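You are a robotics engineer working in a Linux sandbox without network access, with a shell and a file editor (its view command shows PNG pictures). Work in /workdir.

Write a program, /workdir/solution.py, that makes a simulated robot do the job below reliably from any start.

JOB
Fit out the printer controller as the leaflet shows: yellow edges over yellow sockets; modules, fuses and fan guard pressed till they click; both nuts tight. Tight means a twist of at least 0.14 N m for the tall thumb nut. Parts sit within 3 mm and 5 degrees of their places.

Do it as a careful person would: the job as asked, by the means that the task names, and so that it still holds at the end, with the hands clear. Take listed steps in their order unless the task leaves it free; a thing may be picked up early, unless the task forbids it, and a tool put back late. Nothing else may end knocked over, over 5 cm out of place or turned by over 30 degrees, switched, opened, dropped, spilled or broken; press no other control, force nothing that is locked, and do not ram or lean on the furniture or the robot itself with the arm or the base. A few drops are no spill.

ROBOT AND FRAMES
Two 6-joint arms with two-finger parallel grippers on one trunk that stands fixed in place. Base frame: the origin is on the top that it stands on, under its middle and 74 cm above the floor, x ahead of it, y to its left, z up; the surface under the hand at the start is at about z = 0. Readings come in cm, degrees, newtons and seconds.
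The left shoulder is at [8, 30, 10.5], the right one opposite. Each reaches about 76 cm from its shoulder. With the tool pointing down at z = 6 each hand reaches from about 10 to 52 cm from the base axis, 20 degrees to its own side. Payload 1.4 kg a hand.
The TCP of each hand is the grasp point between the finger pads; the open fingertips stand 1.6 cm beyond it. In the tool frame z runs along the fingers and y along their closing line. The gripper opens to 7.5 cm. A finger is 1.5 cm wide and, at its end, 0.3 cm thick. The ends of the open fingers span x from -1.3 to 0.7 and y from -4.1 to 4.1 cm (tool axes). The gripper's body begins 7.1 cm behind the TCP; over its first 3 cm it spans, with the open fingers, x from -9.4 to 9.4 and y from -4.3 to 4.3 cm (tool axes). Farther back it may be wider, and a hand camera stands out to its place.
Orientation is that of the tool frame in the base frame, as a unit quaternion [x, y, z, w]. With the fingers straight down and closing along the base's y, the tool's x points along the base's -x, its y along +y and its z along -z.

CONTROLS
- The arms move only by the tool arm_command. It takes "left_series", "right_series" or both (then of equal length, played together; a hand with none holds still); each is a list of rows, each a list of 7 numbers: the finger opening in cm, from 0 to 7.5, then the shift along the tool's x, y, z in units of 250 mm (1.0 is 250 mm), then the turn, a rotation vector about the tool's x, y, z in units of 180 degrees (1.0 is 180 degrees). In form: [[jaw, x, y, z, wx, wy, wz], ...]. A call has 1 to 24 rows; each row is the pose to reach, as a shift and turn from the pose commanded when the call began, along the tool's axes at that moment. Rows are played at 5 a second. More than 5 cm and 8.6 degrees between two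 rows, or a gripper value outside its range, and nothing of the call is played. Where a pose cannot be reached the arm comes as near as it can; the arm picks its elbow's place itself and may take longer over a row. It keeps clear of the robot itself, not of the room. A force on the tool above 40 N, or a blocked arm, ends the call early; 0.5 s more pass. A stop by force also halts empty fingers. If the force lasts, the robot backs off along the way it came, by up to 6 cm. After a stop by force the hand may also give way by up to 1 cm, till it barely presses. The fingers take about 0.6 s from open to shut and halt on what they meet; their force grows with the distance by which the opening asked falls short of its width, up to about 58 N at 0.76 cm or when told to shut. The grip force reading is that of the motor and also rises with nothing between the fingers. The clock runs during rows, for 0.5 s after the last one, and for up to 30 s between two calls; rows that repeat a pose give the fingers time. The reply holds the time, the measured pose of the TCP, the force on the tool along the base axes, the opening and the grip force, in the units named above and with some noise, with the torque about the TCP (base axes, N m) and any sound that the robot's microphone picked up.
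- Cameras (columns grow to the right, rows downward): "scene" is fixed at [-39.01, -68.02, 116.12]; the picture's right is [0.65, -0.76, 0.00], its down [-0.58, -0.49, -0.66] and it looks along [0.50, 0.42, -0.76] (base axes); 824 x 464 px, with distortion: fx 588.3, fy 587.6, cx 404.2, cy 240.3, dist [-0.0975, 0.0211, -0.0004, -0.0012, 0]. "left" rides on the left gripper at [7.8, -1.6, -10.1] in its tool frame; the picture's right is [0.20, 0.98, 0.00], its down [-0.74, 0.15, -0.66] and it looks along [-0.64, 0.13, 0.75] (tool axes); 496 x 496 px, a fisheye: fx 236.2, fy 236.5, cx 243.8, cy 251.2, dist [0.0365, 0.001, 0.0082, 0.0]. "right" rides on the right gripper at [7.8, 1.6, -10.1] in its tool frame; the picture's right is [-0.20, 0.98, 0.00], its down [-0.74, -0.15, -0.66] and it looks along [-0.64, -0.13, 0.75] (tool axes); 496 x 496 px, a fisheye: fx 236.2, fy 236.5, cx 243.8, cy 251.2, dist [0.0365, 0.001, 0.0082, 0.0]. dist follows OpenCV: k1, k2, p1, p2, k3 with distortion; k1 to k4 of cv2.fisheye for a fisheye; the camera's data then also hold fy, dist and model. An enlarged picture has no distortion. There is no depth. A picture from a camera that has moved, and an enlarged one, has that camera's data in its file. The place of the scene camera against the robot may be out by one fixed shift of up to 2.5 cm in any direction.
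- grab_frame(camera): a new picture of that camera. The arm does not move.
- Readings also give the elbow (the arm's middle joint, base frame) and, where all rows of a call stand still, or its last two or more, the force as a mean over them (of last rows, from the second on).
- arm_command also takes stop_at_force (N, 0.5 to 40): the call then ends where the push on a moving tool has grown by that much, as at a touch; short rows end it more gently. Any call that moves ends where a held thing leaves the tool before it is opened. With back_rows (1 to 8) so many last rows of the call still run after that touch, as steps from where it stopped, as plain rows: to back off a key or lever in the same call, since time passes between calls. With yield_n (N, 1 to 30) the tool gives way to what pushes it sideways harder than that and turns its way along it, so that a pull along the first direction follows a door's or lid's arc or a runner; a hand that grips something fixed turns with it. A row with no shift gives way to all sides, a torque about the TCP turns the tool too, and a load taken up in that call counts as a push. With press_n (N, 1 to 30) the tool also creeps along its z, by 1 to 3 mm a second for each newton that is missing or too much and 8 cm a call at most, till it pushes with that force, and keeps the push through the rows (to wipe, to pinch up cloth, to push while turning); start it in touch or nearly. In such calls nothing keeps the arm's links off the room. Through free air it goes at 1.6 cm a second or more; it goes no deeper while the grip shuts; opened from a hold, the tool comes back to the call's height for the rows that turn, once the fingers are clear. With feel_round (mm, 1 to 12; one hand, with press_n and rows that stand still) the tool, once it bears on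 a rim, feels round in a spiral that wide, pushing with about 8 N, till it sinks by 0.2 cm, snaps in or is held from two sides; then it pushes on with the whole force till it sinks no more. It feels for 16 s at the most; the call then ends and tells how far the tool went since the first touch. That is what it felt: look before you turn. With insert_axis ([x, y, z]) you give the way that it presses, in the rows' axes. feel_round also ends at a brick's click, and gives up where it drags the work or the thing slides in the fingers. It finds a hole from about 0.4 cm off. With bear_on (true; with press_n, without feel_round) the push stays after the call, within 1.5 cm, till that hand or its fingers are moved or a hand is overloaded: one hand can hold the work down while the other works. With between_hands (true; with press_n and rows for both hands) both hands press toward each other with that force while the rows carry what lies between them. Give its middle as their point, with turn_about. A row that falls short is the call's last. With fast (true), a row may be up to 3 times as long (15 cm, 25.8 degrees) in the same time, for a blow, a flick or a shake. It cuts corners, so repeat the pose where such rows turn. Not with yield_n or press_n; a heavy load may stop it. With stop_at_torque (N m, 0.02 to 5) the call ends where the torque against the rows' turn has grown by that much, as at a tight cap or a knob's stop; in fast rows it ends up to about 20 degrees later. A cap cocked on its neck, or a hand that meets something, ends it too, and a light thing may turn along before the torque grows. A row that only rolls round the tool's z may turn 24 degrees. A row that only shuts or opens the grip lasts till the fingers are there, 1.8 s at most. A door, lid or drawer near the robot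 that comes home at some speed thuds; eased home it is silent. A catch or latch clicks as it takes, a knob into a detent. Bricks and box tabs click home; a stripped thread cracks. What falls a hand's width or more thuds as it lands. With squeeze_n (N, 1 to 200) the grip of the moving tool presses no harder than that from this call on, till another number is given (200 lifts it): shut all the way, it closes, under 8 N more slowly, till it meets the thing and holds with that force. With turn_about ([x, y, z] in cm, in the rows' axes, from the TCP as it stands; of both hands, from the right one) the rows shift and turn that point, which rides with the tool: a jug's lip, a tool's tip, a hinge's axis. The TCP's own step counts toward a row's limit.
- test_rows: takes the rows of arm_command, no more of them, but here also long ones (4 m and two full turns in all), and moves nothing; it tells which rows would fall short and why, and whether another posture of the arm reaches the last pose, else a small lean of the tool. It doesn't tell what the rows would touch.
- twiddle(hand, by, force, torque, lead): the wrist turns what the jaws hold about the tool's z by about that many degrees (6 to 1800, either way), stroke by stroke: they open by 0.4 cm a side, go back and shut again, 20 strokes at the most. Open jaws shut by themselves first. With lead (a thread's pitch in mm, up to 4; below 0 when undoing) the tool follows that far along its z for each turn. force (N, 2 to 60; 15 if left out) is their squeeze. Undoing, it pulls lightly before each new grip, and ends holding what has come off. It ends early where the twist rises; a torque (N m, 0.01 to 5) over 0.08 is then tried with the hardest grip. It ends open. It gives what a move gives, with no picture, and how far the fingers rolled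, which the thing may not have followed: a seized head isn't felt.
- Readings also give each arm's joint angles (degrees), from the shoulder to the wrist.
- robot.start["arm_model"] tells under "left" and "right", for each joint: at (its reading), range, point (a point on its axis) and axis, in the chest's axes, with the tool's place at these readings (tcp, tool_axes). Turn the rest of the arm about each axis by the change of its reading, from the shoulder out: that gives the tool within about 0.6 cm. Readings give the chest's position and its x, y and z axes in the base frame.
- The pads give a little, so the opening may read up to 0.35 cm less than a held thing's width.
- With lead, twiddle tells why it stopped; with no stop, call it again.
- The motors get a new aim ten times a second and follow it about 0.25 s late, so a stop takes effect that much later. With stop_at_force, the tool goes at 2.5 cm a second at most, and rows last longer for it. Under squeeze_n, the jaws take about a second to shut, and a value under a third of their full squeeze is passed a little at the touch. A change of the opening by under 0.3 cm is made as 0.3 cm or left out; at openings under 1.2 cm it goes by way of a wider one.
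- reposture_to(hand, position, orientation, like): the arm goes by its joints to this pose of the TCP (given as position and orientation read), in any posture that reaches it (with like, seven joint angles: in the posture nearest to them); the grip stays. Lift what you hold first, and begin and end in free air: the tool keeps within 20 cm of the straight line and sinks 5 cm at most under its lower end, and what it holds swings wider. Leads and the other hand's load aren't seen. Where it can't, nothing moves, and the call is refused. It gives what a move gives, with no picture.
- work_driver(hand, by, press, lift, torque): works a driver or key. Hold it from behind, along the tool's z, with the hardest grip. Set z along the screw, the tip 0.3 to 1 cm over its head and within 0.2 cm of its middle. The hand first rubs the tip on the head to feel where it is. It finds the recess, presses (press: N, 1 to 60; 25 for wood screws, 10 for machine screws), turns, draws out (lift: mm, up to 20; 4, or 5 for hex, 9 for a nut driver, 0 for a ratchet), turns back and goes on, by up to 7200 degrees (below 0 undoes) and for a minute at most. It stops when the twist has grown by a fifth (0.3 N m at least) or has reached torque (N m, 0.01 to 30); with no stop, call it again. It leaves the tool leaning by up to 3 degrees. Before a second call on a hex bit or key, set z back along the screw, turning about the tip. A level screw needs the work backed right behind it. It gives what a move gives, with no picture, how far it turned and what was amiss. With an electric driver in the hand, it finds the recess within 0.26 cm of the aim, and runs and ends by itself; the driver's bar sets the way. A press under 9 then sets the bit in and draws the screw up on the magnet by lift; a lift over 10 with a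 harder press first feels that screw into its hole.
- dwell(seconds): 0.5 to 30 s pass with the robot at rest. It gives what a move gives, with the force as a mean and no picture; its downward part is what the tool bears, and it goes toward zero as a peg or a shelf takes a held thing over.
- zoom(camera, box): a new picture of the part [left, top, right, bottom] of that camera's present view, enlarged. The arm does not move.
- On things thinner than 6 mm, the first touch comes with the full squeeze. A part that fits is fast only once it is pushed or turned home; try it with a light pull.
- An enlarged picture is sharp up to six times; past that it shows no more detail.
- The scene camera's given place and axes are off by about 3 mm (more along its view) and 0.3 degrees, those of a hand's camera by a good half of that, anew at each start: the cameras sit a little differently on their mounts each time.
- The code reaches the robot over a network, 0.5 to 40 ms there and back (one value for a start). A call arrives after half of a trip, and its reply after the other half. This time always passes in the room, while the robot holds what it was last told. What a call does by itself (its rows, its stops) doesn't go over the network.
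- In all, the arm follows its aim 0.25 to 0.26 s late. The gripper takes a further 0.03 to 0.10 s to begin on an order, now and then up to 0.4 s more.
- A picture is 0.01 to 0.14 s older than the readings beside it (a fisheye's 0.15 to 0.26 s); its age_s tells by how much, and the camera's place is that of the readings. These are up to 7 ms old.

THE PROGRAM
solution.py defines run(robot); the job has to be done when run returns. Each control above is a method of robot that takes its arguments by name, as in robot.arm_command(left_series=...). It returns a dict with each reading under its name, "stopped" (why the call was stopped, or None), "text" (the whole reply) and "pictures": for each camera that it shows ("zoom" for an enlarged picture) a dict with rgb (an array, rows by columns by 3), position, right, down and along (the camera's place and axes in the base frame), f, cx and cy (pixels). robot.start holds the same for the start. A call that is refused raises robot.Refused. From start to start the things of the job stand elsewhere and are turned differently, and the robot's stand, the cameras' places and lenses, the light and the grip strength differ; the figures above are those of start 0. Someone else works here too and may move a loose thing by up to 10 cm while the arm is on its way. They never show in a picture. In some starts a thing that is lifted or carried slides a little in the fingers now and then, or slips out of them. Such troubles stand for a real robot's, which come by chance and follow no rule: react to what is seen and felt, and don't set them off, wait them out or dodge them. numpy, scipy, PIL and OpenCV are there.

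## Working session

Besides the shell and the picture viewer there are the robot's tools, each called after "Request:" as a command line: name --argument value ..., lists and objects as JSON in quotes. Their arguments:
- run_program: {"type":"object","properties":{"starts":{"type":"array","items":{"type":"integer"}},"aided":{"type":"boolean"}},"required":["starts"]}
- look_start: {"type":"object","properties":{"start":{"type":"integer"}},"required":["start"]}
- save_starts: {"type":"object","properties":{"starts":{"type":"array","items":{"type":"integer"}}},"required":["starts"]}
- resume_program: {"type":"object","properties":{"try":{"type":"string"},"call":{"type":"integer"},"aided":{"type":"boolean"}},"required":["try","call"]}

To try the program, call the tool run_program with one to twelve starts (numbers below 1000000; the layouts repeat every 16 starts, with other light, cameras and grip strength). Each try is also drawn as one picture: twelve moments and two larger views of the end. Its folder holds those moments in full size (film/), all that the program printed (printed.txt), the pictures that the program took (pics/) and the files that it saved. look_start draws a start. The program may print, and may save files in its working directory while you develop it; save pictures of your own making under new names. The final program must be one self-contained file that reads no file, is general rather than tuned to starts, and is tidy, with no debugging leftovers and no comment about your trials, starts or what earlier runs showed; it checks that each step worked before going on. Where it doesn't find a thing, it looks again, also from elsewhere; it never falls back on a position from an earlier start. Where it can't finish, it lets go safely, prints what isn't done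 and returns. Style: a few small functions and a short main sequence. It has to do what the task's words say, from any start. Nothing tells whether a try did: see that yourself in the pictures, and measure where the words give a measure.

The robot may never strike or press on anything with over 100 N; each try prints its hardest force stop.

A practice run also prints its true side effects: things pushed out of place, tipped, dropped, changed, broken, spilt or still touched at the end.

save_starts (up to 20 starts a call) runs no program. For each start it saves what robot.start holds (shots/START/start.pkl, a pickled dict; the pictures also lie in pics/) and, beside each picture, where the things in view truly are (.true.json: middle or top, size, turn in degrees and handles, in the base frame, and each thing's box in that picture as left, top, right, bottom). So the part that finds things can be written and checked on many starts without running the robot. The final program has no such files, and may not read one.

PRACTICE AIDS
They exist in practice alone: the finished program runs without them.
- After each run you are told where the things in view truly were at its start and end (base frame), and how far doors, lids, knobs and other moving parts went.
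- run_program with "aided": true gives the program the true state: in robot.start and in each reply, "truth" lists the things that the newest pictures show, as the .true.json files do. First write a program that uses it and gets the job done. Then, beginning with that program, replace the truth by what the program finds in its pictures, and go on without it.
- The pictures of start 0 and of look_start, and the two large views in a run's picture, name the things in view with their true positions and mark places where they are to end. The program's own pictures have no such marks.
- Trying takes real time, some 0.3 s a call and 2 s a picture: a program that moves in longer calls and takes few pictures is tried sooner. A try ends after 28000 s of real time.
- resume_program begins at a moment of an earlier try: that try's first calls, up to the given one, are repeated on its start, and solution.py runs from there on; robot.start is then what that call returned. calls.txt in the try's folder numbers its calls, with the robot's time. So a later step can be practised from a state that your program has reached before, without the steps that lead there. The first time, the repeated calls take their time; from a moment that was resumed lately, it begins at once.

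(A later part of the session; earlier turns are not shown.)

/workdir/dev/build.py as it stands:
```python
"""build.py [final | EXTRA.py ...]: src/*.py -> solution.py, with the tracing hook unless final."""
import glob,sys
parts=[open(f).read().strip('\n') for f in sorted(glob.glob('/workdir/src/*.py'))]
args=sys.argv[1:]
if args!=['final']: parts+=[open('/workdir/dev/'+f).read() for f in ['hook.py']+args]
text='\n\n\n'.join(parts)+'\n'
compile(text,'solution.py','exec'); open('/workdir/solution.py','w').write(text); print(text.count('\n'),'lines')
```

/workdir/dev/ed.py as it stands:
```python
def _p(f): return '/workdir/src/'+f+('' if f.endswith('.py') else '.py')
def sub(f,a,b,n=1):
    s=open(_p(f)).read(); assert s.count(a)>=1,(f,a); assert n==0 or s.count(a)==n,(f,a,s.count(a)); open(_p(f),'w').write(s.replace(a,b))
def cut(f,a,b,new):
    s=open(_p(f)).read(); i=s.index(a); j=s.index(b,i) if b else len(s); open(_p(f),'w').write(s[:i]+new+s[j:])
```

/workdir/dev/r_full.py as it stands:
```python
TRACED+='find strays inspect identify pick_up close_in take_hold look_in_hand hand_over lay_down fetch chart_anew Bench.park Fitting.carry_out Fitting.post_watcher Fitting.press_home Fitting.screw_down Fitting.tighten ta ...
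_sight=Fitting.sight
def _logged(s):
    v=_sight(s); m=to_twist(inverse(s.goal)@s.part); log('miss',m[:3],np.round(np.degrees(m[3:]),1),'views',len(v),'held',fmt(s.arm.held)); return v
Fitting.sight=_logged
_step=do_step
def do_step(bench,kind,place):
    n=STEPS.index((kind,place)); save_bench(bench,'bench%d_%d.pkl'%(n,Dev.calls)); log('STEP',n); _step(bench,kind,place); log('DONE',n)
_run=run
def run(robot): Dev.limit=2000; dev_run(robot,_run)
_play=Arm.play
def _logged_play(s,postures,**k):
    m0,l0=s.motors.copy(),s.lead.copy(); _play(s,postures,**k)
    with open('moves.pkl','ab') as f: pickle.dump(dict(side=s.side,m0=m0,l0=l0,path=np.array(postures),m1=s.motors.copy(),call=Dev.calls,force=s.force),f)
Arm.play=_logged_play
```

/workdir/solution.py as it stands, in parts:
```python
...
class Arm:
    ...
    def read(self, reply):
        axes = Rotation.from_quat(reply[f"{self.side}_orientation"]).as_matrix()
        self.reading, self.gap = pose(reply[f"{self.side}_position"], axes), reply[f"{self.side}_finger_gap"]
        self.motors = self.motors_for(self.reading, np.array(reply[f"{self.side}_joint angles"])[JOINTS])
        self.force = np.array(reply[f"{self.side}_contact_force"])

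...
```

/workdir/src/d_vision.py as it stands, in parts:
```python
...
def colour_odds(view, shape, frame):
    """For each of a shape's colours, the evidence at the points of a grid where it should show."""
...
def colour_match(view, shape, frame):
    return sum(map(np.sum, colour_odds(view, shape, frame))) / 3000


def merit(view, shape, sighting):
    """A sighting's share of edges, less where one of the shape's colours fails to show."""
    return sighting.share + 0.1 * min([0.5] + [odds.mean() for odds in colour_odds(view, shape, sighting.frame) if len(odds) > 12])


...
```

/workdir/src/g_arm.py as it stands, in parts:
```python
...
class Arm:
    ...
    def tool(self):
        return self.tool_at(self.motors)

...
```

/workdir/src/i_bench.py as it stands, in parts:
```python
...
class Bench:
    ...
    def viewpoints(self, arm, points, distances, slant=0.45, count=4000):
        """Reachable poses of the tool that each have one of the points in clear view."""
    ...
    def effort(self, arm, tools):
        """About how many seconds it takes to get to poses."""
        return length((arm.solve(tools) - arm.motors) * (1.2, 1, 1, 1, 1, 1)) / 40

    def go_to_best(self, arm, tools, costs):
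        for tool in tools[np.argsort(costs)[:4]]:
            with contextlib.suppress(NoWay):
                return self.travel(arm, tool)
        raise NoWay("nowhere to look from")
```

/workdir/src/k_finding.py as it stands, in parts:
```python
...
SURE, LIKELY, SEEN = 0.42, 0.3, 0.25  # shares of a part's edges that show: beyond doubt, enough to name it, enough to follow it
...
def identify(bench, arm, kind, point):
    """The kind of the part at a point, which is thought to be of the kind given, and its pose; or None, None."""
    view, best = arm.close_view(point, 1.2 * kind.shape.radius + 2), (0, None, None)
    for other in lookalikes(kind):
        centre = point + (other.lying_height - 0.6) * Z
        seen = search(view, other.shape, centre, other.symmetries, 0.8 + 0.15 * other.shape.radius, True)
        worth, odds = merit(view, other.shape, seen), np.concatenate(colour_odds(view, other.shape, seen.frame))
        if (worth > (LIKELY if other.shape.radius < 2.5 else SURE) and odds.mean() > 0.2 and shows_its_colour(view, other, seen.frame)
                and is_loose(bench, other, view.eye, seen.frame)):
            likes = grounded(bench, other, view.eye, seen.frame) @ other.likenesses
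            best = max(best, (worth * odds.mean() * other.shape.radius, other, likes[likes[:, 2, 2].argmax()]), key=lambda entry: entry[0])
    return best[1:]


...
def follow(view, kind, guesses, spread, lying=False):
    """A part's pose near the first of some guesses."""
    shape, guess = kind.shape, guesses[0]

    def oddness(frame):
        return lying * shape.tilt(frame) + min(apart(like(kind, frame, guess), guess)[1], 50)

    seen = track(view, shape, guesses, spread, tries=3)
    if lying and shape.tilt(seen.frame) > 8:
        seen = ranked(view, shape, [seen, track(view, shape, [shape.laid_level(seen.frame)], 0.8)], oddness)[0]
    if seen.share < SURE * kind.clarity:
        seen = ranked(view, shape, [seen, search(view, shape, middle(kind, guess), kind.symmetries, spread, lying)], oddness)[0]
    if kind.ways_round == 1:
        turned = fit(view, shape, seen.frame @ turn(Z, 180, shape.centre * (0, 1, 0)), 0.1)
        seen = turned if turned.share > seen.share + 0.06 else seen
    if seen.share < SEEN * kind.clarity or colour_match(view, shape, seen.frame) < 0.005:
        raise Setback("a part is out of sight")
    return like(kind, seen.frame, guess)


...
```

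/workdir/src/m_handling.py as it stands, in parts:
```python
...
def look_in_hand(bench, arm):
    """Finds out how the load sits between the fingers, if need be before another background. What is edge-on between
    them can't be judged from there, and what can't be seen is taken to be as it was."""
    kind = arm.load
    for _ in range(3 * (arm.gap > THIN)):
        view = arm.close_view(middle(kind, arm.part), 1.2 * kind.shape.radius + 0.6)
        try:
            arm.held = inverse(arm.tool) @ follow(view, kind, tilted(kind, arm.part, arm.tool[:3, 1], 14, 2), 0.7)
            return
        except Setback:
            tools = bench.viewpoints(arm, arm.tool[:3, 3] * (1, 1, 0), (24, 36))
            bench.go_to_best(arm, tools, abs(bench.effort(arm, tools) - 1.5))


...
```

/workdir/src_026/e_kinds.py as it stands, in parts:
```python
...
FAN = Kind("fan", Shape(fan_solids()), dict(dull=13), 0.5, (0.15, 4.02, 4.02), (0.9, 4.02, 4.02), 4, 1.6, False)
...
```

```bash
cd /workdir/dev; export OMP_NUM_THREADS=1 OPENBLAS_NUM_THREADS=1; python - <<'EOF'
from ed import *
sub('k_finding','''        worth, odds = merit(view, other.shape, seen), np.concatenate(colour_odds(view, other.shape, seen.frame))
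        if (worth > (LIKELY if other.shape.radius < 2.5 else SURE) and odds.mean() > 0.2 and''','''        worth, odds = merit(view, other.shape, seen), np.concatenate(colour_odds(view, other.shape, seen.frame)).mean()
        odds += 0.4 * (other is FAN and worth > 0.5)  # the ground shows between its blades
        if (worth > (LIKELY if other.shape.radius < 2.5 else SURE) and odds > 0.2 and''')
sub('k_finding','worth * odds.mean() * other.shape.radius','worth * odds * other.shape.radius')
sub('k_finding','or colour_match(view, shape, seen.frame) < 0.005:','or seen.share < SURE and colour_match(view, shape, seen.frame) < 0.005:')
sub('m_handling','''            tools = bench.viewpoints(arm, arm.tool[:3, 3] * (1, 1, 0), (24, 36))
            bench.go_to_best(arm, tools, abs(bench.effort(arm, tools) - 1.5))
''','''            tools = bench.viewpoints(arm, (arm.tool[:3, 3] + arm.chain.points[0] + 25 * X) * (0.5, 0.5, 0), (24, 36))
            with contextlib.suppress(NoWay):
                bench.go_to_best(arm, tools, abs(bench.effort(arm, tools) - 1.5))
''')
EOF
cat ../src/n_fitting.py; cd ..; dev/res 034_start300 12
```

```text
# ---------------------------------------------------------------- fitting a part

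TIGHT, STROKE = 0.21, 190  # the twist that a nut is given (N m); the degrees of a full stroke at it


class Fitting:
    """One arm fits its load to a goal on the board, and the other watches from the side. Poses that are sighted are
    in the fitting arm's own reckoning."""

    def __init__(self, bench, arm, goal):
        self.bench, self.arm, self.kind, self.watching = bench, arm, arm.load, False
        self.place, self.goal, self.part = inverse(bench.board) @ goal, goal, arm.part
        self.allowance = np.zeros(3)  # for the way that the part drifts as it is let down

    @property
    def shift(self):
        return (inverse(self.goal) @ self.part)[:3, 3]

    @property
    def miss(self):
        """How far the part is beside its goal and above it, and by how many degrees it is turned from it."""
        turned = angle_between(self.part[:3, 2], self.goal[:3, 2]) if self.kind is NUT else apart(self.part, self.goal)[1]
        return length(self.shift[:2]), self.shift[2], turned

    def post_watcher(self):
        bench, arm, watcher = self.bench, self.arm, self.arm.other
        entering = self.goal @ pose(self.kind.entry * Z)
        centre, tool = middle(self.kind, entering), entering @ inverse(arm.held) if arm.load else arm.tool
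        tools = bench.viewpoints(watcher, centre, np.add((19, 36), self.kind.shape.radius), 1.0, 8000)
        tools = tools[bench.gaps(watcher, watcher.solve(tools), arm.solids()) > 4.5]
        rays = (tools @ watcher.mount)[:, :3, 3] - centre
        costs = bench.effort(watcher, tools) / 2 + length(rays) / 4 + abs(angle_between(rays, (tool @ arm.mount)[:3, 3] - centre) - 85) / 7
        faces = 1 / self.kind.shape.sizes
        costs -= 8 * abs(unit(rays) @ entering[:3, :3]) @ unit(faces)
        best = np.argsort(costs)[:80]
        obstacles = Shape(placed(tool, arm.hand_solids(arm.gap)) + arm.link_solids(arm.motors) + placed(bench.board, board_shape(bench).solids), 99)
        hidden = np.array([hidden_share(obstacles, centre + ray, self.kind, entering) for ray in rays[best]])
        with contextlib.suppress(NoWay):
            bench.go_to_best(watcher, tools[best], costs[best] + 20 * hidden)
            self.watching = True

    def goal_view(self, arm, part):
        """A close picture of the goal, and where it shows the board."""
        kind, shape, radius = self.kind, board_shape(self.bench), self.kind.shape.radius + 1.8
        view = arm.close_view((middle(kind, part) + self.goal[:3, 3] + kind.entry * Z) / 2, radius)
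        beside = view.behind(kind.shape, part)
        seen = track(beside, shape, [self.bench.board], 0.7, self.place[:3, 3] + 0.6 * Z, radius, (0.5, 0.4))
        return view, weightiest([seen, fit(beside, shape, seen.frame, 0.6, (0.5, 0.4))])

    def goal_views(self, part):
        """Close pictures from both hands, made to agree on the board's pose; and that pose. The lid hides most of the
        board from the hand that holds it, so there they are made to agree on the lid, and place the board together."""
        shape, (view, board) = board_shape(self.bench), self.goal_view(self.arm, part)
        side, board_too = self.goal_view(self.arm.other, part) if self.watching else (None, Sighting(None))
        views = [view, side] if board_too.share > SEEN else [view]
        if views[1:] and self.kind is LID:
            lid, lid_too = (lid_in(each, part) for each in views)
            side.camera = lid @ inverse(lid_too) @ side.camera
            board = weightiest(fit(side.behind(LID.shape, lid), shape, start, 0.4, (0.4, 1), [view.behind(LID.shape, lid)])
                               for start in (board.frame, lid @ inverse(lid_too) @ board_too.frame))
        elif board.share < SEEN:
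            raise Setback("a part's place can't be made out")
        elif views[1:]:
            side.camera = board.frame @ inverse(board_too.frame) @ side.camera
        return [each.behind(shape, board.frame @ pose(-0.03 * Z)) for each in views], board.frame

    def sight(self):
        """Finds the part and its goal in close pictures, and gives those."""
        arm, kind = self.arm, self.kind
        part = arm.part if arm.load else self.part
        views, board = self.goal_views(part)
        guesses = tilted(kind, part, arm.tool[:3, 1], 12, 2)
        seen = midway(kind, guesses, views, arm.tool) if arm.load and arm.gap < THIN else triangulated(kind, guesses, views)
        if seen.share < SEEN * kind.clarity:
            raise Setback("a part is out of sight")
        part = like(kind, seen.frame, part)
        self.goal, self.part, arm.held = board @ self.place, part, inverse(arm.tool) @ part
        return views

    def check_way_round(self, views):
        if self.kind.ways_round == 1:
            turned = self.part @ turn(Z, 180, self.kind.shape.centre * (0, 1, 0))
            if sum(colour_match(view, self.kind.shape, turned) - colour_match(view, self.kind.shape, self.part) for view in views) > 0.007:
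                self.arm.held = inverse(self.arm.tool) @ turned
                raise Setback("its yellow edge is on the wrong side")

    def over(self, height):
        """The tool's pose that has the part over its goal. On its way down a nut keeps off the lid's wall."""
        outward = unit((self.goal - self.bench.board)[:3, 3] * (1, 1, 0)) * (self.kind is NUT and self.miss[1] > self.kind.entry + 0.8)
        return pose(0.5 * outward) @ self.goal @ pose(self.allowance + height * Z) @ inverse(self.arm.held)

    def line_up(self):
        """Brings the part to just over its place."""
        for count in range(10):
            self.check_way_round(self.sight())
            beside, (_, above, turned) = length((self.shift - self.allowance)[:2]), self.miss
            if turned > 25:
                raise Setback("the part has turned in the fingers")
            if beside < 0.08 + 0.015 * count and above < self.kind.entry + 0.55 and turned < 1.5 + 0.3 * count:
                return
            self.arm.settle(self.over(self.kind.entry + 0.3), 0.07, 3, self.arm.held[:3, 3])
        raise Setback("it can't be brought over its place")

    def press_home(self):
        """Lets the part down into its place and, if it has gone in there, presses it home. Gives whether it is home."""
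        arm, clicks, down = self.arm, self.kind.clicks, -self.goal[:3, 2]
        arm.clicked = False
        arm.press(down, 4, 6 if self.kind.entry < 1 else 12)
        self.sight()
        if self.miss[0] > 0.24:
            self.allowance[:2] = np.clip(self.allowance - 0.6 * self.shift, -0.25, 0.25)[:2]
            return False
        if self.miss[1] > self.kind.seating:
            arm.press(down, 15 if clicks else 8, feel_round=2)
        for force in (16, 28):
            if clicks and not arm.clicked:
                arm.press(down, force)
        arm.press(down, 7 if arm.clicked else 1, 8)
        self.sight()
        return self.miss[0] < 0.24 and (arm.clicked if clicks else self.miss[1] < self.kind.seating)

    def arc(self, tool):
        """Postures that take the hand from a pose clockwise round the nut, as far as the wrist can roll."""
        postures = self.arm.solve(turn(-Z, np.arange(0, STROKE, 5), self.goal[:3, 3]) @ tool)
        return postures[np.minimum.accumulate(self.arm.chain.slack(postures)) > 2]

    def stroke(self, postures):
        """Turns the nut between the fingers, with a light push. Gives whether its twist stops it almost at once."""
        arm, start = self.arm, self.arm.tool
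        try:
            arm.play(arm.steps([arm.motors, *postures[1:]]), press_n=3, stop_at_torque=TIGHT)
        except Stopped as stop:
            if "torque" in str(stop):
                return apart(start, arm.tool)[1] < 35
            raise
        arm.press(-Z, 1, 4)
        return False

    def tighten(self):
        """Turns a nut that is on its thread stroke by stroke. Gives whether two strokes running have found it tight."""
        arm, roll, stops = self.arm, self.arm.chain.roll, 0
        tools = self.goal @ pose(0.3 * Z) @ turns(72) @ top_grasps(NUT).frames[0]
        start = tools[np.nanargmin(abs(roll(arm.solve(tools)) + 100))]
        ring, way_back = self.arc(start), self.arc(pose(0.45 * Z) @ start)[::-1]
        for _ in range(760 // len(ring)):
            arm.grip(NUT.top[1] + 1.3)
            if moved(arm.tool, TIP * Z)[2] > self.goal[2, 3] + NUT.shape.sizes[2] + NUT.entry:
                self.bench.travel(arm, pose(2.5 * Z) @ start)
                arm.settle(pose(1.8 * Z) @ start)
                arm.settle(start, 0.2, 2)
            else:
                arm.play(arm.steps([arm.motors, *way_back[roll(way_back) < roll(arm.motors)], ring[0]]))
            arm.grip(0)
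            if abs(arm.gap - NUT.top[1]) > 0.4:
                return False
            stops = stops + 1 if self.stroke(ring) else 0
            if stops == 2:
                return True
        return False

    def screw_down(self):
        """Starts the nut that is held on its thread, and turns it till it is tight and down."""
        bench, arm = self.bench, self.arm
        bench.park(arm.other)
        arm.load = None
        with contextlib.suppress(Setback):
            self.stroke(self.arc(arm.tool))
        for _ in range(4):
            tight, self.part = False, self.goal
            with contextlib.suppress(Setback):
                bench.park(arm.other)
                tight = self.tighten()
            self.release()
            if tight and self.miss[1] < 0.17:
                return
        raise DeadEnd("a nut doesn't come tight")

    def release(self):
        """Lets go, and makes sure that the part stays."""
        bench, arm, kind = self.bench, self.arm, self.kind
        let_go(arm, 0.25)
        arm.back_off(3)
        bench.note(middle(kind, self.part) - (kind.lying_height - 0.6) * Z, kind)
        left = self.part
        for anew in (kind is NUT, True):
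            self.part = left
            with contextlib.suppress(Setback):
                if anew:
                    self.post_watcher()
                self.sight()
                limits = (0.3, 0.3, 9) if kind.clicks else (0.25, kind.seating if kind is NUT else 0.25, 5)
                if (np.array(self.miss) < limits).all() and (arm.clicked or not kind.clicks):
                    return bench.forget(middle(kind, left))
        raise Setback("it hasn't stayed in its place")

    def carry_out(self):
        bench, arm, kind = self.bench, self.arm, self.kind
        bench.make_room(arm, self.goal @ inverse(arm.held))
        bench.travel(arm, self.over(kind.entry + 1.8))
        self.post_watcher()
        for _ in range(4):
            self.line_up()
            if self.press_home():
                return self.screw_down() if kind is NUT else self.release()
            arm.slide(pose((kind.entry + 1.0 - self.miss[1]) * Z) @ arm.tool)
        raise Setback("it doesn't go in")


def lid_in(view, guess):
    """The lid's pose in a picture. It is fitted from several starts, as one slot can be taken for the next."""
    rough = track(view, LID.shape, [guess], 0.8, leeway=(0.3, 5)).frame
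    shifts = [step * way for step in (-0.5, 0.5) for way in (rough[:3, 1], unit(middle(LID, rough) - view.eye))]
    return weightiest(fit(view, LID.shape, start, 0.2, (0.5, 5)) for start in (guess, rough, *pose(np.array(shifts)) @ rough)).frame


def slid(kind, frame, eye, point, normal):
    """A pose slid along the line of sight till the part's middle lies in a plane."""
    ray = unit(middle(kind, frame) - eye)
    return pose(ray * ((point - middle(kind, frame)) @ normal) * (ray @ normal) / ((ray @ normal) ** 2 + 1e-3)) @ frame


def triangulated(kind, guesses, views):
    """A part's sighting in all views together. It is fitted from the first guess, and from what each view shows, at the
    distance that the other shows."""
    sightings = [fit(views[0], kind.shape, guesses[0], 0.12, (0.2, 3), views[1:])]
    if sightings[0].share < SURE or views[1:]:
        shown = [(track(view, kind.shape, guesses, 0.8, leeway=(0.3, 5)).frame, view.eye) for view in views]
        for (frame, eye), (other_frame, other_eye) in zip(shown, shown[::-1]):
            ray, crossing = unit(middle(kind, frame) - eye), unit(middle(kind, other_frame) - other_eye)
            start = slid(kind, frame, eye, middle(kind, other_frame), unit(ray - crossing * (ray @ crossing)))
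            sightings.append(fit(views[0], kind.shape, start, 0.1, (0.3, 3), views[1:]))
    return weightiest(sightings)


def midway(kind, guesses, views, tool):
    """The like for a thin part. The hand that holds it sees little but its edge, so it is kept midway between the fingers."""
    starts = [slid(kind, track(view, kind.shape, guesses, 0.8, leeway=(0.3, 5)).frame, view.eye, tool[:3, 3], tool[:3, 1]) for view in views[1:]]
    leeway = np.where(np.arange(3) == kind.shape.sizes.argmin(), [[0.002], [3]], [[0.2], [0.1]])
    kept = weightiest(fit(views[0], kind.shape, tool @ squared(kind, inverse(tool) @ start), 0.12, leeway, views[1:]) for start in (guesses[0], *starts))
    free = fit(views[0], kind.shape, kept.frame, 0.05, (0.2, 3), views[1:])
    return weightiest([kept, free]) if apart(free.frame, kept.frame)[0] < 0.11 else kept
2390 lines
call 1205
```

Request:
resume_program --try "034_start300" --call 1205

```text
start 300: the program ran to its end; ended at 2547 s after 138 calls; force stops 0; side effects: none; picture: runs/039_start300/film.png
truly, at the start (base frame, cm): controller lid middle [45.4, -39.5, 3.1], turned 12.0 degrees; cooling fan middle [14.9, -23.9, 0.5], turned -13.0 degrees; axis driver middle [20.7, 17.1, 0.7], turned -126.0 degrees; axis driver middle [49.3, -0.4, 0.7], turned -105.0 degrees; axis driver middle [31.6, 7.3, 0.9], turned 90.0 degrees; feed driver middle [24.7, -10.7, 0.8], turned 168.0 degrees; heater relay middle [52.6, 31.6, 0.8], turned -151.0 degrees; heater relay middle [47.2, -9.5, 0.8], turned -56.0 degrees; radio module middle [44.0, 36.4, 0.8], turned -149.0 degrees; red fuse middle [28.7, 24.8, 0.8], turned -6.0 degrees; green fuse middle [31.8, 32.0, 0.9], turned 149.0 degrees; fan guard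 middle [15.4, -7.2, 0.4], turned -7.0 degrees; tall thumb nut middle [20.0, -16.4, 1.0], turned 137.0 degrees; tall thumb nut middle [21.2, -31.4, 1.0], turned 54.0 degrees; parts pad middle [34.0, 22.0, 0.3], turned -90.0 degrees; fuse holder middle [46.0, 22.0, 0.6], turned -90.0 degrees
truly, at the end (base frame, cm): controller lid middle [34.0, -5.1, 4.7], turned 90.0 degrees; cooling fan middle [34.1, -5.0, 6.6], turned -90.0 degrees; fan guard middle [34.0, -5.1, 7.5], turned 90.0 degrees; tall thumb nut middle [34.0, 4.2, 4.1], turned -116.0 degrees; tall thumb nut middle [34.0, -14.2, 4.1], turned 178.0 degrees; parts pad middle [34.0, 22.0, 0.3], turned -90.0 degrees; fuse holder middle [46.0, 22.0, 0.6], turned -90.0 degrees; filament carton middle [63.0, 55.0, 10.3], turned -87.0 degrees
039_start300 t 2546 real 468 calls 1343
```

```bash
cd /workdir; python dev/build.py final; python - <<'EOF'
import ast,re,collections
s=open('solution.py').read(); t=ast.parse(s)
names=collections.Counter(re.findall(r'\w+',s))
for n in ast.walk(t):
    if isinstance(n,(ast.FunctionDef,ast.ClassDef)) and names[n.name]<2: print('unused',n.name)
for n in t.body:
    if isinstance(n,ast.Assign):
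        for x in ast.walk(n.targets[0]):
            if isinstance(x,ast.Name) and names[x.id]<2: print('unused',x.id)
    if isinstance(n,(ast.Import,ast.ImportFrom)):
        for a in n.names:
            if names[a.asname or a.name]<2: print('unused import',a.name)
print(max(map(len,s.split('\n'))), sum(len(l)>150 for l in s.split('\n')))
print(sorted(((n.end_lineno-n.lineno,n.name) for n in ast.walk(t) if isinstance(n,ast.FunctionDef)),reverse=True)[:8])
EOF
head -30 solution.py; grep -n "print(\|open(" solution.py; python dev/build.py r_full.py
```

```text
2239 lines
unused run
unused __getitem__
unused __add__
156 4
[(28, 'pick_up'), (25, '__init__'), (24, 'hand_over'), (23, 'take_hold'), (20, 'tighten'), (20, 'sweep'), (19, 'calibrate'), (18, 'search')]
import contextlib
import copy
import functools
import itertools
import re
from dataclasses import dataclass

import cv2
import numpy as np
from scipy.optimize import least_squares
from scipy.spatial import ConvexHull
from scipy.spatial.transform import Rotation

# ---------------------------------------------------------------- poses (4 x 4, or stacks of them; cm, degrees)

X, Y, Z = np.eye(3)


def pose(position=(0, 0, 0), axes=np.eye(3)):
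    position, axes = np.asarray(position, float), np.asarray(axes, float)
    result = np.zeros(np.broadcast_shapes(position.shape[:-1], axes.shape[:-2]) + (4, 4))
    result[..., :3, :3], result[..., :3, 3], result[..., 3, 3] = axes, position, 1
    return result


def length(vector):
    return np.linalg.norm(vector, axis=-1)


def unit(vector):
2238:        print(f"Stopped, as {trouble}. Not fitted:", ", ".join(kind.name for kind, _ in STEPS[len(bench.fitted):]))
2379 lines
```

Request:
run_program --starts '[312,313,314,315,316,319,320,322,324,326,328,334]'

```text
start 312: the program ran to its end; ended at 2252 s after 1173 calls; force stops 0; side effects: none; picture: runs/040_start312/film.png
truly, at the start (base frame, cm): controller lid middle [48.8, -24.0, 3.1], turned -55.0 degrees; cooling fan middle [14.8, -22.6, 0.5], turned -179.0 degrees; axis driver middle [32.3, 46.6, 1.0], turned 65.0 degrees; axis driver middle [46.8, 5.9, 0.7], turned -27.0 degrees; axis driver middle [47.9, 15.2, 0.7], turned 86.0 degrees; feed driver middle [24.6, -1.2, 0.7], turned -118.0 degrees; heater relay middle [52.5, 40.9, 0.8], turned -48.0 degrees; heater relay middle [19.4, 16.3, 0.8], turned 54.0 degrees; radio module middle [46.5, 27.0, 0.8], turned -21.0 degrees; green fuse middle [41.8, 35.7, 0.8], turned 104.0 degrees; fan guard middle [16.4, -12.3, 0.4], turned 143.0 degrees; tall thumb nut middle [28.5, -19.9, 1.0], turned -43.0 degrees; tall thumb nut middle [10.5, 4.5, 1.0], turned -97.0 degrees; parts pad middle [35.3, 35.7, 0.3], turned -87.0 degrees; fuse holder middle [46.0, 37.0, 0.6], turned -90.0 degrees; leaflet middle [62.7, 10.5, 13.3], turned -89.0 degrees
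truly, at the end (base frame, cm): controller lid middle [34.0, 9.9, 4.7], turned 90.0 degrees; cooling fan middle [34.0, 9.9, 6.6], turned -180.0 degrees; axis driver middle [36.6, 8.2, 2.7], turned -90.0 degrees; axis driver middle [36.6, 11.8, 2.7], turned -90.0 degrees; fan guard middle [34.0, 9.9, 7.5], turned -90.0 degrees; tall thumb nut middle [34.0, 19.2, 4.1], turned -74.0 degrees; tall thumb nut middle [34.0, 0.8, 4.1], turned 9.0 degrees; parts pad middle [35.3, 35.7, 0.3], turned -87.0 degrees; fuse holder middle [46.0, 37.0, 0.6], turned -90.0 degrees
040_start312 t 2252 real 3439 calls 1173

start 313: the program ran to its end; ended at 2515 s after 1306 calls; force stops 0; side effects: none; picture: runs/040_start313/film.png
truly, at the start (base frame, cm): controller lid middle [51.2, -28.8, 3.1], turned -93.0 degrees; cooling fan middle [38.1, -33.3, 0.5], turned 70.0 degrees; axis driver middle [47.1, -5.3, 0.7], turned -18.0 degrees; axis driver middle [16.7, 13.7, 0.7], turned 84.0 degrees; axis driver middle [20.0, 28.1, 0.7], turned -50.0 degrees; feed driver middle [36.8, 16.0, 0.9], turned -90.0 degrees; heater relay middle [26.5, 28.9, 1.0], turned -160.0 degrees; heater relay middle [19.4, -0.5, 0.8], turned 97.0 degrees; radio module middle [57.3, 33.2, 0.8], turned 152.0 degrees; red fuse middle [35.2, 22.5, 0.8], turned -130.0 degrees; green fuse middle [46.0, 22.1, 0.5], turned -177.0 degrees; fan guard middle [12.2, -42.8, 0.4], turned -153.0 degrees; tall thumb nut middle [25.8, -21.3, 1.0], turned -141.0 degrees; tall thumb nut middle [45.0, -43.6, 1.0], turned -40.0 degrees; parts pad middle [34.0, 27.0, 0.3], turned -90.0 degrees; fuse holder middle [48.8, 22.8, 0.6], turned -86.0 degrees
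truly, at the end (base frame, cm): controller lid middle [34.0, 0.0, 4.7], turned -90.0 degrees; cooling fan middle [34.0, 0.0, 6.6], turned 90.0 degrees; fan guard middle [34.0, 0.0, 7.5], turned -90.0 degrees; tall thumb nut middle [34.0, -9.2, 4.1], turned -147.0 degrees; tall thumb nut middle [34.0, 9.2, 4.1], turned -77.0 degrees; parts pad middle [34.0, 27.0, 0.3], turned -90.0 degrees; fuse holder middle [48.2, 22.6, 0.6], turned -86.0 degrees; filament carton middle [63.0, 60.0, 10.3], turned -87.0 degrees
040_start313 t 2515 real 3842 calls 1306

start 314: the program ran to its end; ended at 2106 s after 1089 calls; force stops 0; side effects: none; picture: runs/040_start314/film.png
truly, at the start (base frame, cm): controller lid middle [44.0, -18.0, 3.1], turned -90.0 degrees; cooling fan middle [10.9, -13.3, 0.5], turned -64.0 degrees; axis driver middle [36.3, 25.0, 0.7], turned -169.0 degrees; axis driver middle [20.1, 19.8, 0.7], turned 21.0 degrees; axis driver middle [29.6, 50.3, 0.7], turned -121.0 degrees; feed driver middle [47.7, 12.5, 0.7], turned -93.0 degrees; heater relay middle [43.0, 19.9, 1.0], turned 20.0 degrees; heater relay middle [48.4, 25.8, 0.8], turned -72.0 degrees; radio module middle [19.6, 41.1, 0.8], turned -8.0 degrees; red fuse middle [59.8, 26.7, 0.2], turned -27.0 degrees; green fuse middle [56.3, 39.9, 0.2], turned 76.0 degrees; fan guard middle [26.5, -17.0, 0.4], turned 14.0 degrees; tall thumb nut middle [26.8, -25.9, 1.0], turned -112.0 degrees; tall thumb nut middle [21.4, -10.1, 1.0], turned 16.0 degrees; parts pad middle [34.0, 37.0, 0.3], turned -90.0 degrees; fuse holder middle [46.0, 37.0, 0.6], turned -90.0 degrees
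truly, at the end (base frame, cm): controller lid middle [34.0, 10.0, 4.7], turned 90.0 degrees; cooling fan middle [34.1, 10.0, 6.6], turned 90.0 degrees; axis driver middle [36.6, 8.2, 2.7], turned -90.0 degrees; feed driver middle [36.6, 4.6, 2.7], turned -91.0 degrees; heater relay middle [31.6, 15.4, 2.6], turned -90.0 degrees; radio module middle [31.6, 8.1, 2.2], turned -90.0 degrees; red fuse middle [33.0, 4.4, 2.4], turned 90.0 degrees; green fuse middle [30.4, 4.4, 2.4], turned 90.0 degrees; fan guard middle [34.0, 10.0, 7.5], turned 90.0 degrees; tall thumb nut middle [34.0, 19.2, 4.1], turned -79.0 degrees; tall thumb nut middle [34.0, 0.8, 4.1], turned -55.0 degrees; parts pad middle [34.0, 37.0, 0.3], turned -90.0 degrees; fuse holder middle [46.0, 37.0, 0.6], turned -90.0 degrees
040_start314 t 2106 real 3211 calls 1089

start 315: the program ran to its end; ended at 2987 s after 1545 calls; force stops 0; side effects: none; picture: runs/040_start315/film.png
truly, at the start (base frame, cm): controller lid middle [46.7, -30.5, 3.1], turned 71.0 degrees; cooling fan middle [33.2, -31.1, 0.5], turned -20.0 degrees; axis driver middle [41.2, 15.1, 1.1], turned -156.0 degrees; axis driver middle [45.5, 24.9, 0.7], turned -142.0 degrees; axis driver middle [28.3, 49.4, 1.1], turned 85.0 degrees; feed driver middle [27.4, 33.7, 1.3], turned -47.0 degrees; heater relay middle [36.7, 22.1, 1.2], turned 90.0 degrees; heater relay middle [32.1, 21.5, 1.2], turned 172.0 degrees; radio module middle [25.4, 7.5, 0.9], turned 45.0 degrees; red fuse middle [46.0, 19.8, 0.2], turned 97.0 degrees; green fuse middle [22.8, 44.4, 0.8], turned 31.0 degrees; fan guard middle [45.2, -7.4, 0.4], turned 68.0 degrees; tall thumb nut middle [32.4, -17.9, 1.0], turned -167.0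 degrees; tall thumb nut middle [22.3, -4.7, 1.0], turned 134.0 degrees; fuse holder middle [46.0, 37.0, 0.6], turned -90.0 degrees; parts pad middle [25.4, 39.2, 0.3], turned -60.0 degrees
truly, at the end (base frame, cm): controller lid middle [34.0, 10.0, 4.7], turned 90.0 degrees; cooling fan middle [34.0, 9.9, 6.6], turned 90.0 degrees; axis driver middle [36.6, 15.4, 2.7], turned -90.0 degrees; axis driver middle [36.6, 11.8, 2.7], turned -90.0 degrees; axis driver middle [36.6, 8.2, 2.7], turned -90.0 degrees; heater relay middle [31.6, 15.4, 2.7], turned -90.0 degrees; heater relay middle [31.6, 11.8, 2.6], turned -90.0 degrees; red fuse middle [33.0, 4.4, 2.4], turned 90.0 degrees; fan guard middle [34.0, 10.0, 7.5], turned 90.0 degrees; tall thumb nut middle [34.0, 0.8, 4.1], turned -45.0 degrees; tall thumb nut middle [34.0, 19.2, 4.1], turned 71.0 degrees; parts pad middle [25.4, 39.2, 0.3], turned -60.0 degrees; fuse holder middle [46.0, 37.0, 0.6], turned -90.0 degrees
040_start315 t 2987 real 4555 calls 1545

start 316: the program ran to its end; ended at 2178 s after 1142 calls; force stops 0; side effects: none; picture: runs/040_start316/film.png
truly, at the start (base frame, cm): controller lid middle [45.4, -39.5, 3.1], turned 12.0 degrees; cooling fan middle [14.9, -23.9, 0.5], turned -13.0 degrees; axis driver middle [20.7, 17.1, 0.7], turned -126.0 degrees; axis driver middle [49.3, -0.4, 0.7], turned -105.0 degrees; axis driver middle [31.6, 7.3, 0.9], turned 90.0 degrees; feed driver middle [24.7, -10.7, 0.8], turned 168.0 degrees; heater relay middle [52.6, 31.6, 0.8], turned -151.0 degrees; heater relay middle [47.2, -9.5, 0.8], turned -56.0 degrees; radio module middle [44.0, 36.4, 0.8], turned -149.0 degrees; red fuse middle [28.7, 24.8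, 0.8], turned -6.0 degrees; green fuse middle [31.8, 32.0, 0.9], turned 149.0 degrees; fan guard middle [15.4, -7.2, 0.4], turned -7.0 degrees; tall thumb nut middle [20.0, -16.4, 1.0], turned 137.0 degrees; tall thumb nut middle [21.2, -31.4, 1.0], turned 54.0 degrees; parts pad middle [34.0, 22.0, 0.3], turned -90.0 degrees; fuse holder middle [46.0, 22.0, 0.6], turned -90.0 degrees
truly, at the end (base frame, cm): controller lid middle [34.0, -5.1, 4.7], turned 90.0 degrees; cooling fan middle [34.0, -5.0, 6.6], turned 0.0 degrees; fan guard middle [34.0, -5.1, 7.5], turned 90.0 degrees; tall thumb nut middle [34.0, -14.2, 4.1], turned -140.0 degrees; tall thumb nut middle [34.0, 4.2, 4.1], turned -124.0 degrees; parts pad middle [34.0, 21.7, 0.3], turned -89.0 degrees; fuse holder middle [46.0, 22.0, 0.6], turned -90.0 degrees; filament carton middle [63.0, 55.0, 10.3], turned -87.0 degrees
040_start316 t 2178 real 3526 calls 1142

start 319: the program ran to its end; ended at 2304 s after 1173 calls; force stops 0; side effects: none; picture: runs/040_start319/film.png
truly, at the start (base frame, cm): controller lid middle [39.0, -41.3, 3.1], turned -91.0 degrees; cooling fan middle [21.7, -37.3, 0.5], turned -56.0 degrees; axis driver middle [22.0, 29.7, 1.3], turned -106.0 degrees; axis driver middle [38.9, -5.7, 0.7], turned -5.0 degrees; axis driver middle [7.7, -0.7, 0.7], turned -62.0 degrees; feed driver middle [28.3, -22.9, 0.9], turned -132.0 degrees; heater relay middle [34.1, 0.5, 1.2], turned 100.0 degrees; heater relay middle [21.8, -4.7, 1.2], turned -14.0 degrees; radio module middle [36.4, 8.5, 0.8], turned 126.0 degrees; red fuse middle [60.5, 13.9, 0.2], turned 106.0 degrees; green fuse middle [45.9, 24.3, 0.2], turned 156.0 degrees; fan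 guard middle [25.1, -48.9, 0.4], turned 116.0 degrees; tall thumb nut middle [13.9, -25.2, 1.0], turned -153.0 degrees; tall thumb nut middle [14.1, -55.8, 1.0], turned 6.0 degrees; fuse holder middle [41.0, 17.0, 0.6], turned -90.0 degrees; parts pad middle [29.1, 21.6, 0.3], turned -85.0 degrees
truly, at the end (base frame, cm): controller lid middle [29.0, -10.0, 4.7], turned -90.0 degrees; cooling fan middle [29.1, -10.0, 6.6], turned -90.0 degrees; fan guard middle [29.0, -10.0, 7.5], turned -89.0 degrees; tall thumb nut middle [29.0, -0.8, 4.1], turned -84.0 degrees; tall thumb nut middle [29.0, -19.2, 4.1], turned -118.0 degrees; parts pad middle [29.1, 21.6, 0.3], turned -85.0 degrees; fuse holder middle [41.0, 17.0, 0.6], turned -90.0 degrees; filament carton middle [58.0, 50.0, 10.3], turned -87.0 degrees; leaflet middle [57.4, -19.5, 13.3], turned -92.0 degrees
040_start319 t 2304 real 3521 calls 1173

start 320: the program ran to its end; ended at 1284 s after 611 calls; force stops 0; side effects: none; picture: runs/040_start320/film.png
truly, at the start (base frame, cm): controller lid middle [48.5, -33.7, 3.1], turned 110.0 degrees; cooling fan middle [10.4, -6.1, 0.5], turned -170.0 degrees; axis driver middle [7.0, 6.8, 0.7], turned 106.0 degrees; axis driver middle [41.2, 8.3, 0.7], turned -105.0 degrees; axis driver middle [33.0, 45.3, 0.7], turned -69.0 degrees; feed driver middle [20.9, 34.7, 1.0], turned -177.0 degrees; heater relay middle [16.8, 3.7, 0.8], turned -5.0 degrees; heater relay middle [12.5, 10.3, 0.8], turned -154.0 degrees; radio module middle [33.5, 26.2, 1.4], turned 63.0 degrees; red fuse middle [31.4, 13.0, 0.4], turned -129.0 degrees; green fuse middle [43.6, 15.7, 0.2], turned -80.0 degrees; fan guard middle [23.1, -40.4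, 0.4], turned -151.0 degrees; tall thumb nut middle [18.5, -1.9, 1.0], turned 164.0 degrees; tall thumb nut middle [31.3, -23.3, 1.0], turned 96.0 degrees; fuse holder middle [41.0, 27.0, 0.6], turned -90.0 degrees; parts pad middle [27.7, 26.6, 0.3], turned -96.0 degrees
truly, at the end (base frame, cm): controller lid middle [48.5, -33.7, 3.1], turned 110.0 degrees; cooling fan middle [10.4, -6.1, 0.5], turned -170.0 degrees; axis driver middle [31.6, 1.8, 2.7], turned -89.0 degrees; axis driver middle [31.6, 5.4, 2.7], turned -90.0 degrees; axis driver middle [31.6, -1.8, 2.7], turned -90.0 degrees; feed driver middle [31.6, -5.4, 2.7], turned -90.0 degrees; heater relay middle [26.6, 5.4, 2.7], turned -90.0 degrees; heater relay middle [13.0, -27.8, 1.2], turned -179.0 degrees; radio module middle [33.5, 26.2, 1.4], turned 63.0 degrees; red fuse middle [31.4, 13.0, 0.4], turned -129.0 degrees; green fuse middle [43.6, 15.7, 0.2], turned -80.0 degrees; fan guard middle [23.1, -40.4, 0.4], turned -151.0 degrees; tall thumb nut middle [18.5, -1.9, 1.0], turned 164.0 degrees; tall thumb nut middle [31.3, -23.3, 1.0], turned 96.0 degrees; parts pad middle [27.8, 26.6, 0.3], turned -96.0 degrees; fuse holder middle [41.0, 27.0, 0.6], turned -90.0 degrees
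Stopped, as a part isn't to be found. Not fitted: relay, radio, green fuse, red fuse, lid, thumb nut, thumb nut, fan, fan guard
040_start320 t 1284 real 2020 calls 611

start 322: the program ran to its end; ended at 890 s after 453 calls; force stops 0; side effects: none; picture: runs/040_start322/film.png
truly, at the start (base frame, cm): controller lid middle [44.7, -26.9, 3.1], turned -94.0 degrees; cooling fan middle [40.7, -42.7, 0.5], turned -88.0 degrees; axis driver middle [14.5, 14.1, 0.7], turned 120.0 degrees; axis driver middle [12.4, 7.9, 0.7], turned 48.0 degrees; axis driver middle [41.0, 5.5, 1.1], turned 81.0 degrees; feed driver middle [58.3, 18.8, 0.7], turned 23.0 degrees; heater relay middle [49.4, 2.8, 0.8], turned 42.0 degrees; heater relay middle [20.6, 7.1, 0.8], turned -133.0 degrees; radio module middle [25.9, -8.3, 0.9], turned -11.0 degrees; red fuse middle [56.8, 35.5, 0.2], turned 100.0 degrees; green fuse middle [23.2, 14.0, 0.2], turned 76.0 degrees; fan guard middle [22.1, -24.4, 0.4], turned -118.0 degrees; tall thumb nut middle [19.2, -17.2, 1.0], turned 109.0 degrees; tall thumb nut middle [13.4, -18.8, 1.0], turned -7.0 degrees; parts pad middle [34.0, 27.0, 0.3], turned -90.0 degrees; fuse holder middle [46.0, 27.0, 0.6], turned -90.0 degrees
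truly, at the end (base frame, cm): controller lid middle [44.7, -26.9, 3.1], turned -94.0 degrees; cooling fan middle [40.7, -42.7, 0.5], turned -88.0 degrees; axis driver middle [36.6, 5.4, 2.7], turned -90.0 degrees; axis driver middle [36.6, -1.8, 2.7], turned -91.0 degrees; axis driver middle [36.6, 1.8, 2.7], turned -90.0 degrees; feed driver middle [58.3, 18.8, 0.7], turned 23.0 degrees; heater relay middle [49.4, 2.8, 0.8], turned 42.0 degrees; heater relay middle [20.6, 7.1, 0.8], turned -133.0 degrees; radio module middle [25.9, -8.3, 0.9], turned -11.0 degrees; green fuse middle [23.2, 14.0, 0.2], turned 76.0 degrees; fan guard middle [22.1, -24.4, 0.4], turned -118.0 degrees; tall thumb nut middle [19.2, -17.2, 1.0], turned 109.0 degrees; tall thumb nut middle [13.4, -18.8, 1.0], turned -7.0 degrees; parts pad middle [34.0, 27.0, 0.3], turned -90.0 degrees; filament carton middle [63.0, 60.0, 10.3], turned -87.0 degrees
Stopped, as a part isn't to be found. Not fitted: feed driver, relay, relay, radio, green fuse, red fuse, lid, thumb nut, thumb nut, fan, fan guard
040_start322 t 890 real 1498 calls 453

start 324: the program ran to its end; ended at 2401 s after 1229 calls; force stops 1, the hardest at 49 N; side effects: none; picture: runs/040_start324/film.png
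truly, at the start (base frame, cm): controller lid middle [44.6, -26.8, 3.1], turned 1.0 degrees; cooling fan middle [29.2, -20.0, 0.5], turned 80.0 degrees; axis driver middle [33.2, 37.2, 1.3], turned 160.0 degrees; axis driver middle [12.4, 14.8, 0.7], turned -132.0 degrees; feed driver middle [16.2, 37.3, 0.7], turned -122.0 degrees; heater relay middle [33.1, 15.6, 0.8], turned 152.0 degrees; heater relay middle [41.4, 5.3, 1.2], turned 25.0 degrees; radio module middle [19.2, 18.4, 0.8], turned 87.0 degrees; red fuse middle [46.4, 7.1, 0.2], turned 68.0 degrees; green fuse middle [44.9, 11.9, 0.2], turned -127.0 degrees; fan guard middle [33.0, -37.2, 0.4], turned -49.0 degrees; tall thumb nut middle [10.6, -8.5, 1.0], turned 170.0 degrees; tall thumb nut middle [13.1, -2.5, 1.0], turned 143.0 degrees; parts pad middle [34.7, 30.5, 0.3], turned -93.0 degrees; fuse holder middle [46.0, 27.0, 0.6], turned -90.0 degrees; leaflet middle [62.7, 2.5, 13.3], turned -94.0 degrees
truly, at the end (base frame, cm): controller lid middle [34.0, 0.0, 4.7], turned 90.0 degrees; cooling fan middle [34.0, -0.1, 6.6], turned 90.0 degrees; axis driver middle [36.6, 1.8, 2.7], turned -90.0 degrees; fan guard middle [34.0, 0.0, 7.5], turned 90.0 degrees; tall thumb nut middle [34.0, 9.2, 4.1], turned -68.0 degrees; tall thumb nut middle [34.0, -9.2, 4.1], turned -57.0 degrees; parts pad middle [34.7, 30.5, 0.3], turned -93.0 degrees; filament carton middle [63.0, 60.0, 10.3], turned -87.0 degrees
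040_start324 t 2401 real 3831 calls 1229

start 326: the program ran to its end; ended at 1590 s after 826 calls; force stops 0; side effects: none; picture: runs/040_start326/film.png
truly, at the start (base frame, cm): controller lid middle [48.5, -14.4, 3.1], turned 165.0 degrees; cooling fan middle [16.0, 16.6, 0.5], turned -115.0 degrees; axis driver middle [28.6, 53.0, 1.3], turned -125.0 degrees; axis driver middle [11.5, 50.5, 0.7], turned 167.0 degrees; axis driver middle [35.4, 37.7, 0.7], turned -117.0 degrees; feed driver middle [33.7, 32.9, 0.9], turned 76.0 degrees; heater relay middle [59.4, 56.2, 0.8], turned 61.0 degrees; heater relay middle [45.7, 25.7, 0.8], turned -18.0 degrees; radio module middle [28.5, 31.7, 0.9], turned 66.0 degrees; red fuse middle [19.5, 59.7, 0.2], turned -19.0 degrees; green fuse middle [39.8, 51.4, 0.8], turned 59.0 degrees; fan guard middle [11.3, 6.9, 0.4], turned -165.0 degrees; tall thumb nut middle [20.8, 2.1, 1.0], turned -144.0 degrees; tall thumb nut middle [26.6, 2.0, 1.0], turned 156.0 degrees; fuse holder middle [46.0, 47.0, 0.6], turned -90.0 degrees; leaflet middle [63.2, 30.1, 13.3], turned -84.0 degrees
truly, at the end (base frame, cm): controller lid middle [48.5, -14.4, 3.1], turned 165.0 degrees; cooling fan middle [16.0, 16.6, 0.5], turned -115.0 degrees; axis driver middle [36.6, 18.2, 2.7], turned -90.0 degrees; axis driver middle [36.6, 21.8, 2.7], turned -90.0 degrees; axis driver middle [36.6, 25.4, 2.7], turned -90.0 degrees; feed driver middle [36.6, 14.6, 2.7], turned -90.0 degrees; heater relay middle [31.6, 21.8, 2.7], turned -90.0 degrees; heater relay middle [31.6, 25.4, 2.6], turned -90.0 degrees; radio module middle [31.7, 18.1, 2.2], turned -91.0 degrees; red fuse middle [19.5, 59.7, 0.2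], turned -19.0 degrees; fan guard middle [11.3, 6.9, 0.4], turned -165.0 degrees; tall thumb nut middle [20.8, 2.1, 1.0], turned -144.0 degrees; tall thumb nut middle [26.6, 2.0, 1.0], turned 156.0 degrees; parts pad middle [34.4, 52.0, 0.3], turned -91.0 degrees; fuse holder middle [46.0, 47.0, 0.6], turned -90.0 degrees; leaflet middle [63.2, 30.1, 13.3], turned -84.0 degrees
Stopped, as a part isn't to be found. Not fitted: green fuse, red fuse, lid, thumb nut, thumb nut, fan, fan guard
040_start326 t 1590 real 2428 calls 826

start 328: the program ran to its end; ended at 2301 s after 1200 calls; force stops 0; side effects: none; picture: runs/040_start328/film.png
truly, at the start (base frame, cm): controller lid middle [48.8, -24.0, 3.1], turned -55.0 degrees; cooling fan middle [14.8, -22.6, 0.5], turned -179.0 degrees; axis driver middle [32.3, 46.6, 1.0], turned 65.0 degrees; axis driver middle [46.8, 5.9, 0.7], turned -27.0 degrees; axis driver middle [47.9, 15.2, 0.7], turned 86.0 degrees; feed driver middle [24.6, -1.2, 0.7], turned -118.0 degrees; heater relay middle [52.5, 40.9, 0.8], turned -48.0 degrees; radio module middle [46.5, 27.0, 0.8], turned -21.0 degrees; red fuse middle [16.0, 50.1, 0.2], turned 106.0 degrees; green fuse middle [41.8, 35.7, 0.8], turned 104.0 degrees; fan guard middle [16.4, -12.3, 0.4], turned 143.0 degrees; tall thumb nut middle [28.5, -19.9, 1.0], turned -43.0 degrees; tall thumb nut middle [10.5, 4.5, 1.0], turned -97.0 degrees; parts pad middle [35.3, 35.7, 0.3], turned -87.0 degrees; fuse holder middle [46.0, 37.0, 0.6], turned -90.0 degrees; leaflet middle [62.7, 10.5, 13.3], turned -89.0 degrees
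truly, at the end (base frame, cm): controller lid middle [34.1, 9.9, 4.7], turned -90.0 degrees; cooling fan middle [34.0, 10.0, 6.6], turned 180.0 degrees; fan guard middle [34.1, 9.9, 7.5], turned -90.0 degrees; tall thumb nut middle [34.0, 19.2, 4.1], turned -107.0 degrees; tall thumb nut middle [34.0, 0.8, 4.1], turned -155.0 degrees; parts pad middle [35.2, 35.7, 0.3], turned -87.0 degrees; fuse holder middle [46.0, 37.0, 0.6], turned -90.0 degrees
040_start328 t 2301 real 3638 calls 1200

start 334: the program ran to its end; ended at 1761 s after 966 calls; force stops 3, the hardest at 56 N; side effects: none; picture: runs/040_start334/film.png
truly, at the start (base frame, cm): controller lid middle [48.0, -58.5, 3.1], turned -17.0 degrees; cooling fan middle [12.8, -62.6, 0.5], turned -134.0 degrees; axis driver middle [20.8, -12.4, 0.7], turned 16.0 degrees; axis driver middle [16.6, 10.6, 0.7], turned -149.0 degrees; axis driver middle [35.7, 16.1, 1.3], turned -103.0 degrees; feed driver middle [29.1, -35.3, 0.7], turned 176.0 degrees; heater relay middle [39.1, 24.4, 0.8], turned 103.0 degrees; heater relay middle [41.9, -16.5, 1.2], turned -5.0 degrees; radio module middle [51.8, 23.6, 0.8], turned -58.0 degrees; red fuse middle [54.6, 12.5, 0.2], turned -105.0 degrees; green fuse middle [35.2, 21.4, 0.2], turned -21.0 degrees; fan guard middle [39.8, -40.6, 0.4], turned -57.0 degrees; tall thumb nut middle [18.1, -53.1, 1.0], turned -38.0 degrees; tall thumb nut middle [27.5, -43.8, 1.0], turned -115.0 degrees; filament carton middle [63.0, 40.0, 10.3], turned -87.0 degrees; fuse holder middle [46.0, 7.0, 0.6], turned -90.0 degrees
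truly, at the end (base frame, cm): controller lid middle [48.0, -58.5, 3.1], turned -17.0 degrees; cooling fan middle [12.8, -62.6, 0.5], turned -134.0 degrees; axis driver middle [36.6, -14.6, 2.7], turned -90.0 degrees; axis driver middle [36.6, -21.8, 2.7], turned -90.0 degrees; axis driver middle [36.6, -18.2, 2.7], turned -90.0 degrees; feed driver middle [36.6, -25.4, 2.7], turned -90.0 degrees; heater relay middle [31.6, -14.6, 2.6], turned -90.0 degrees; heater relay middle [31.6, -18.2, 2.6], turned -90.0 degrees; radio module middle [31.7, -21.9, 2.2], turned -90.0 degrees; red fuse middle [32.0, -29.2, 0.6], turned 0.0 degrees; green fuse middle [30.4, -25.6, 2.4], turned 90.0 degrees; fan guard middle [39.8, -40.6, 0.4], turned -57.0 degrees; tall thumb nut middle [18.1, -53.1, 1.0], turned -38.0 degrees; tall thumb nut middle [29.2, -44.8, 1.0], turned -26.0 degrees; filament carton middle [63.0, 40.0, 10.3], turned -87.0 degrees; parts pad middle [32.0, 6.1, 0.3], turned -86.0 degrees
Stopped, as stopped in row 3 (right hand): the force on the tool passed its limit at 48 N (the readings are from after the stop); the commanded pose is now the measured one. Not fitted: red fuse, lid, thumb nut, thumb nut, fan, fan guard
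040_start334 t 1761 real 2739 calls 966
```

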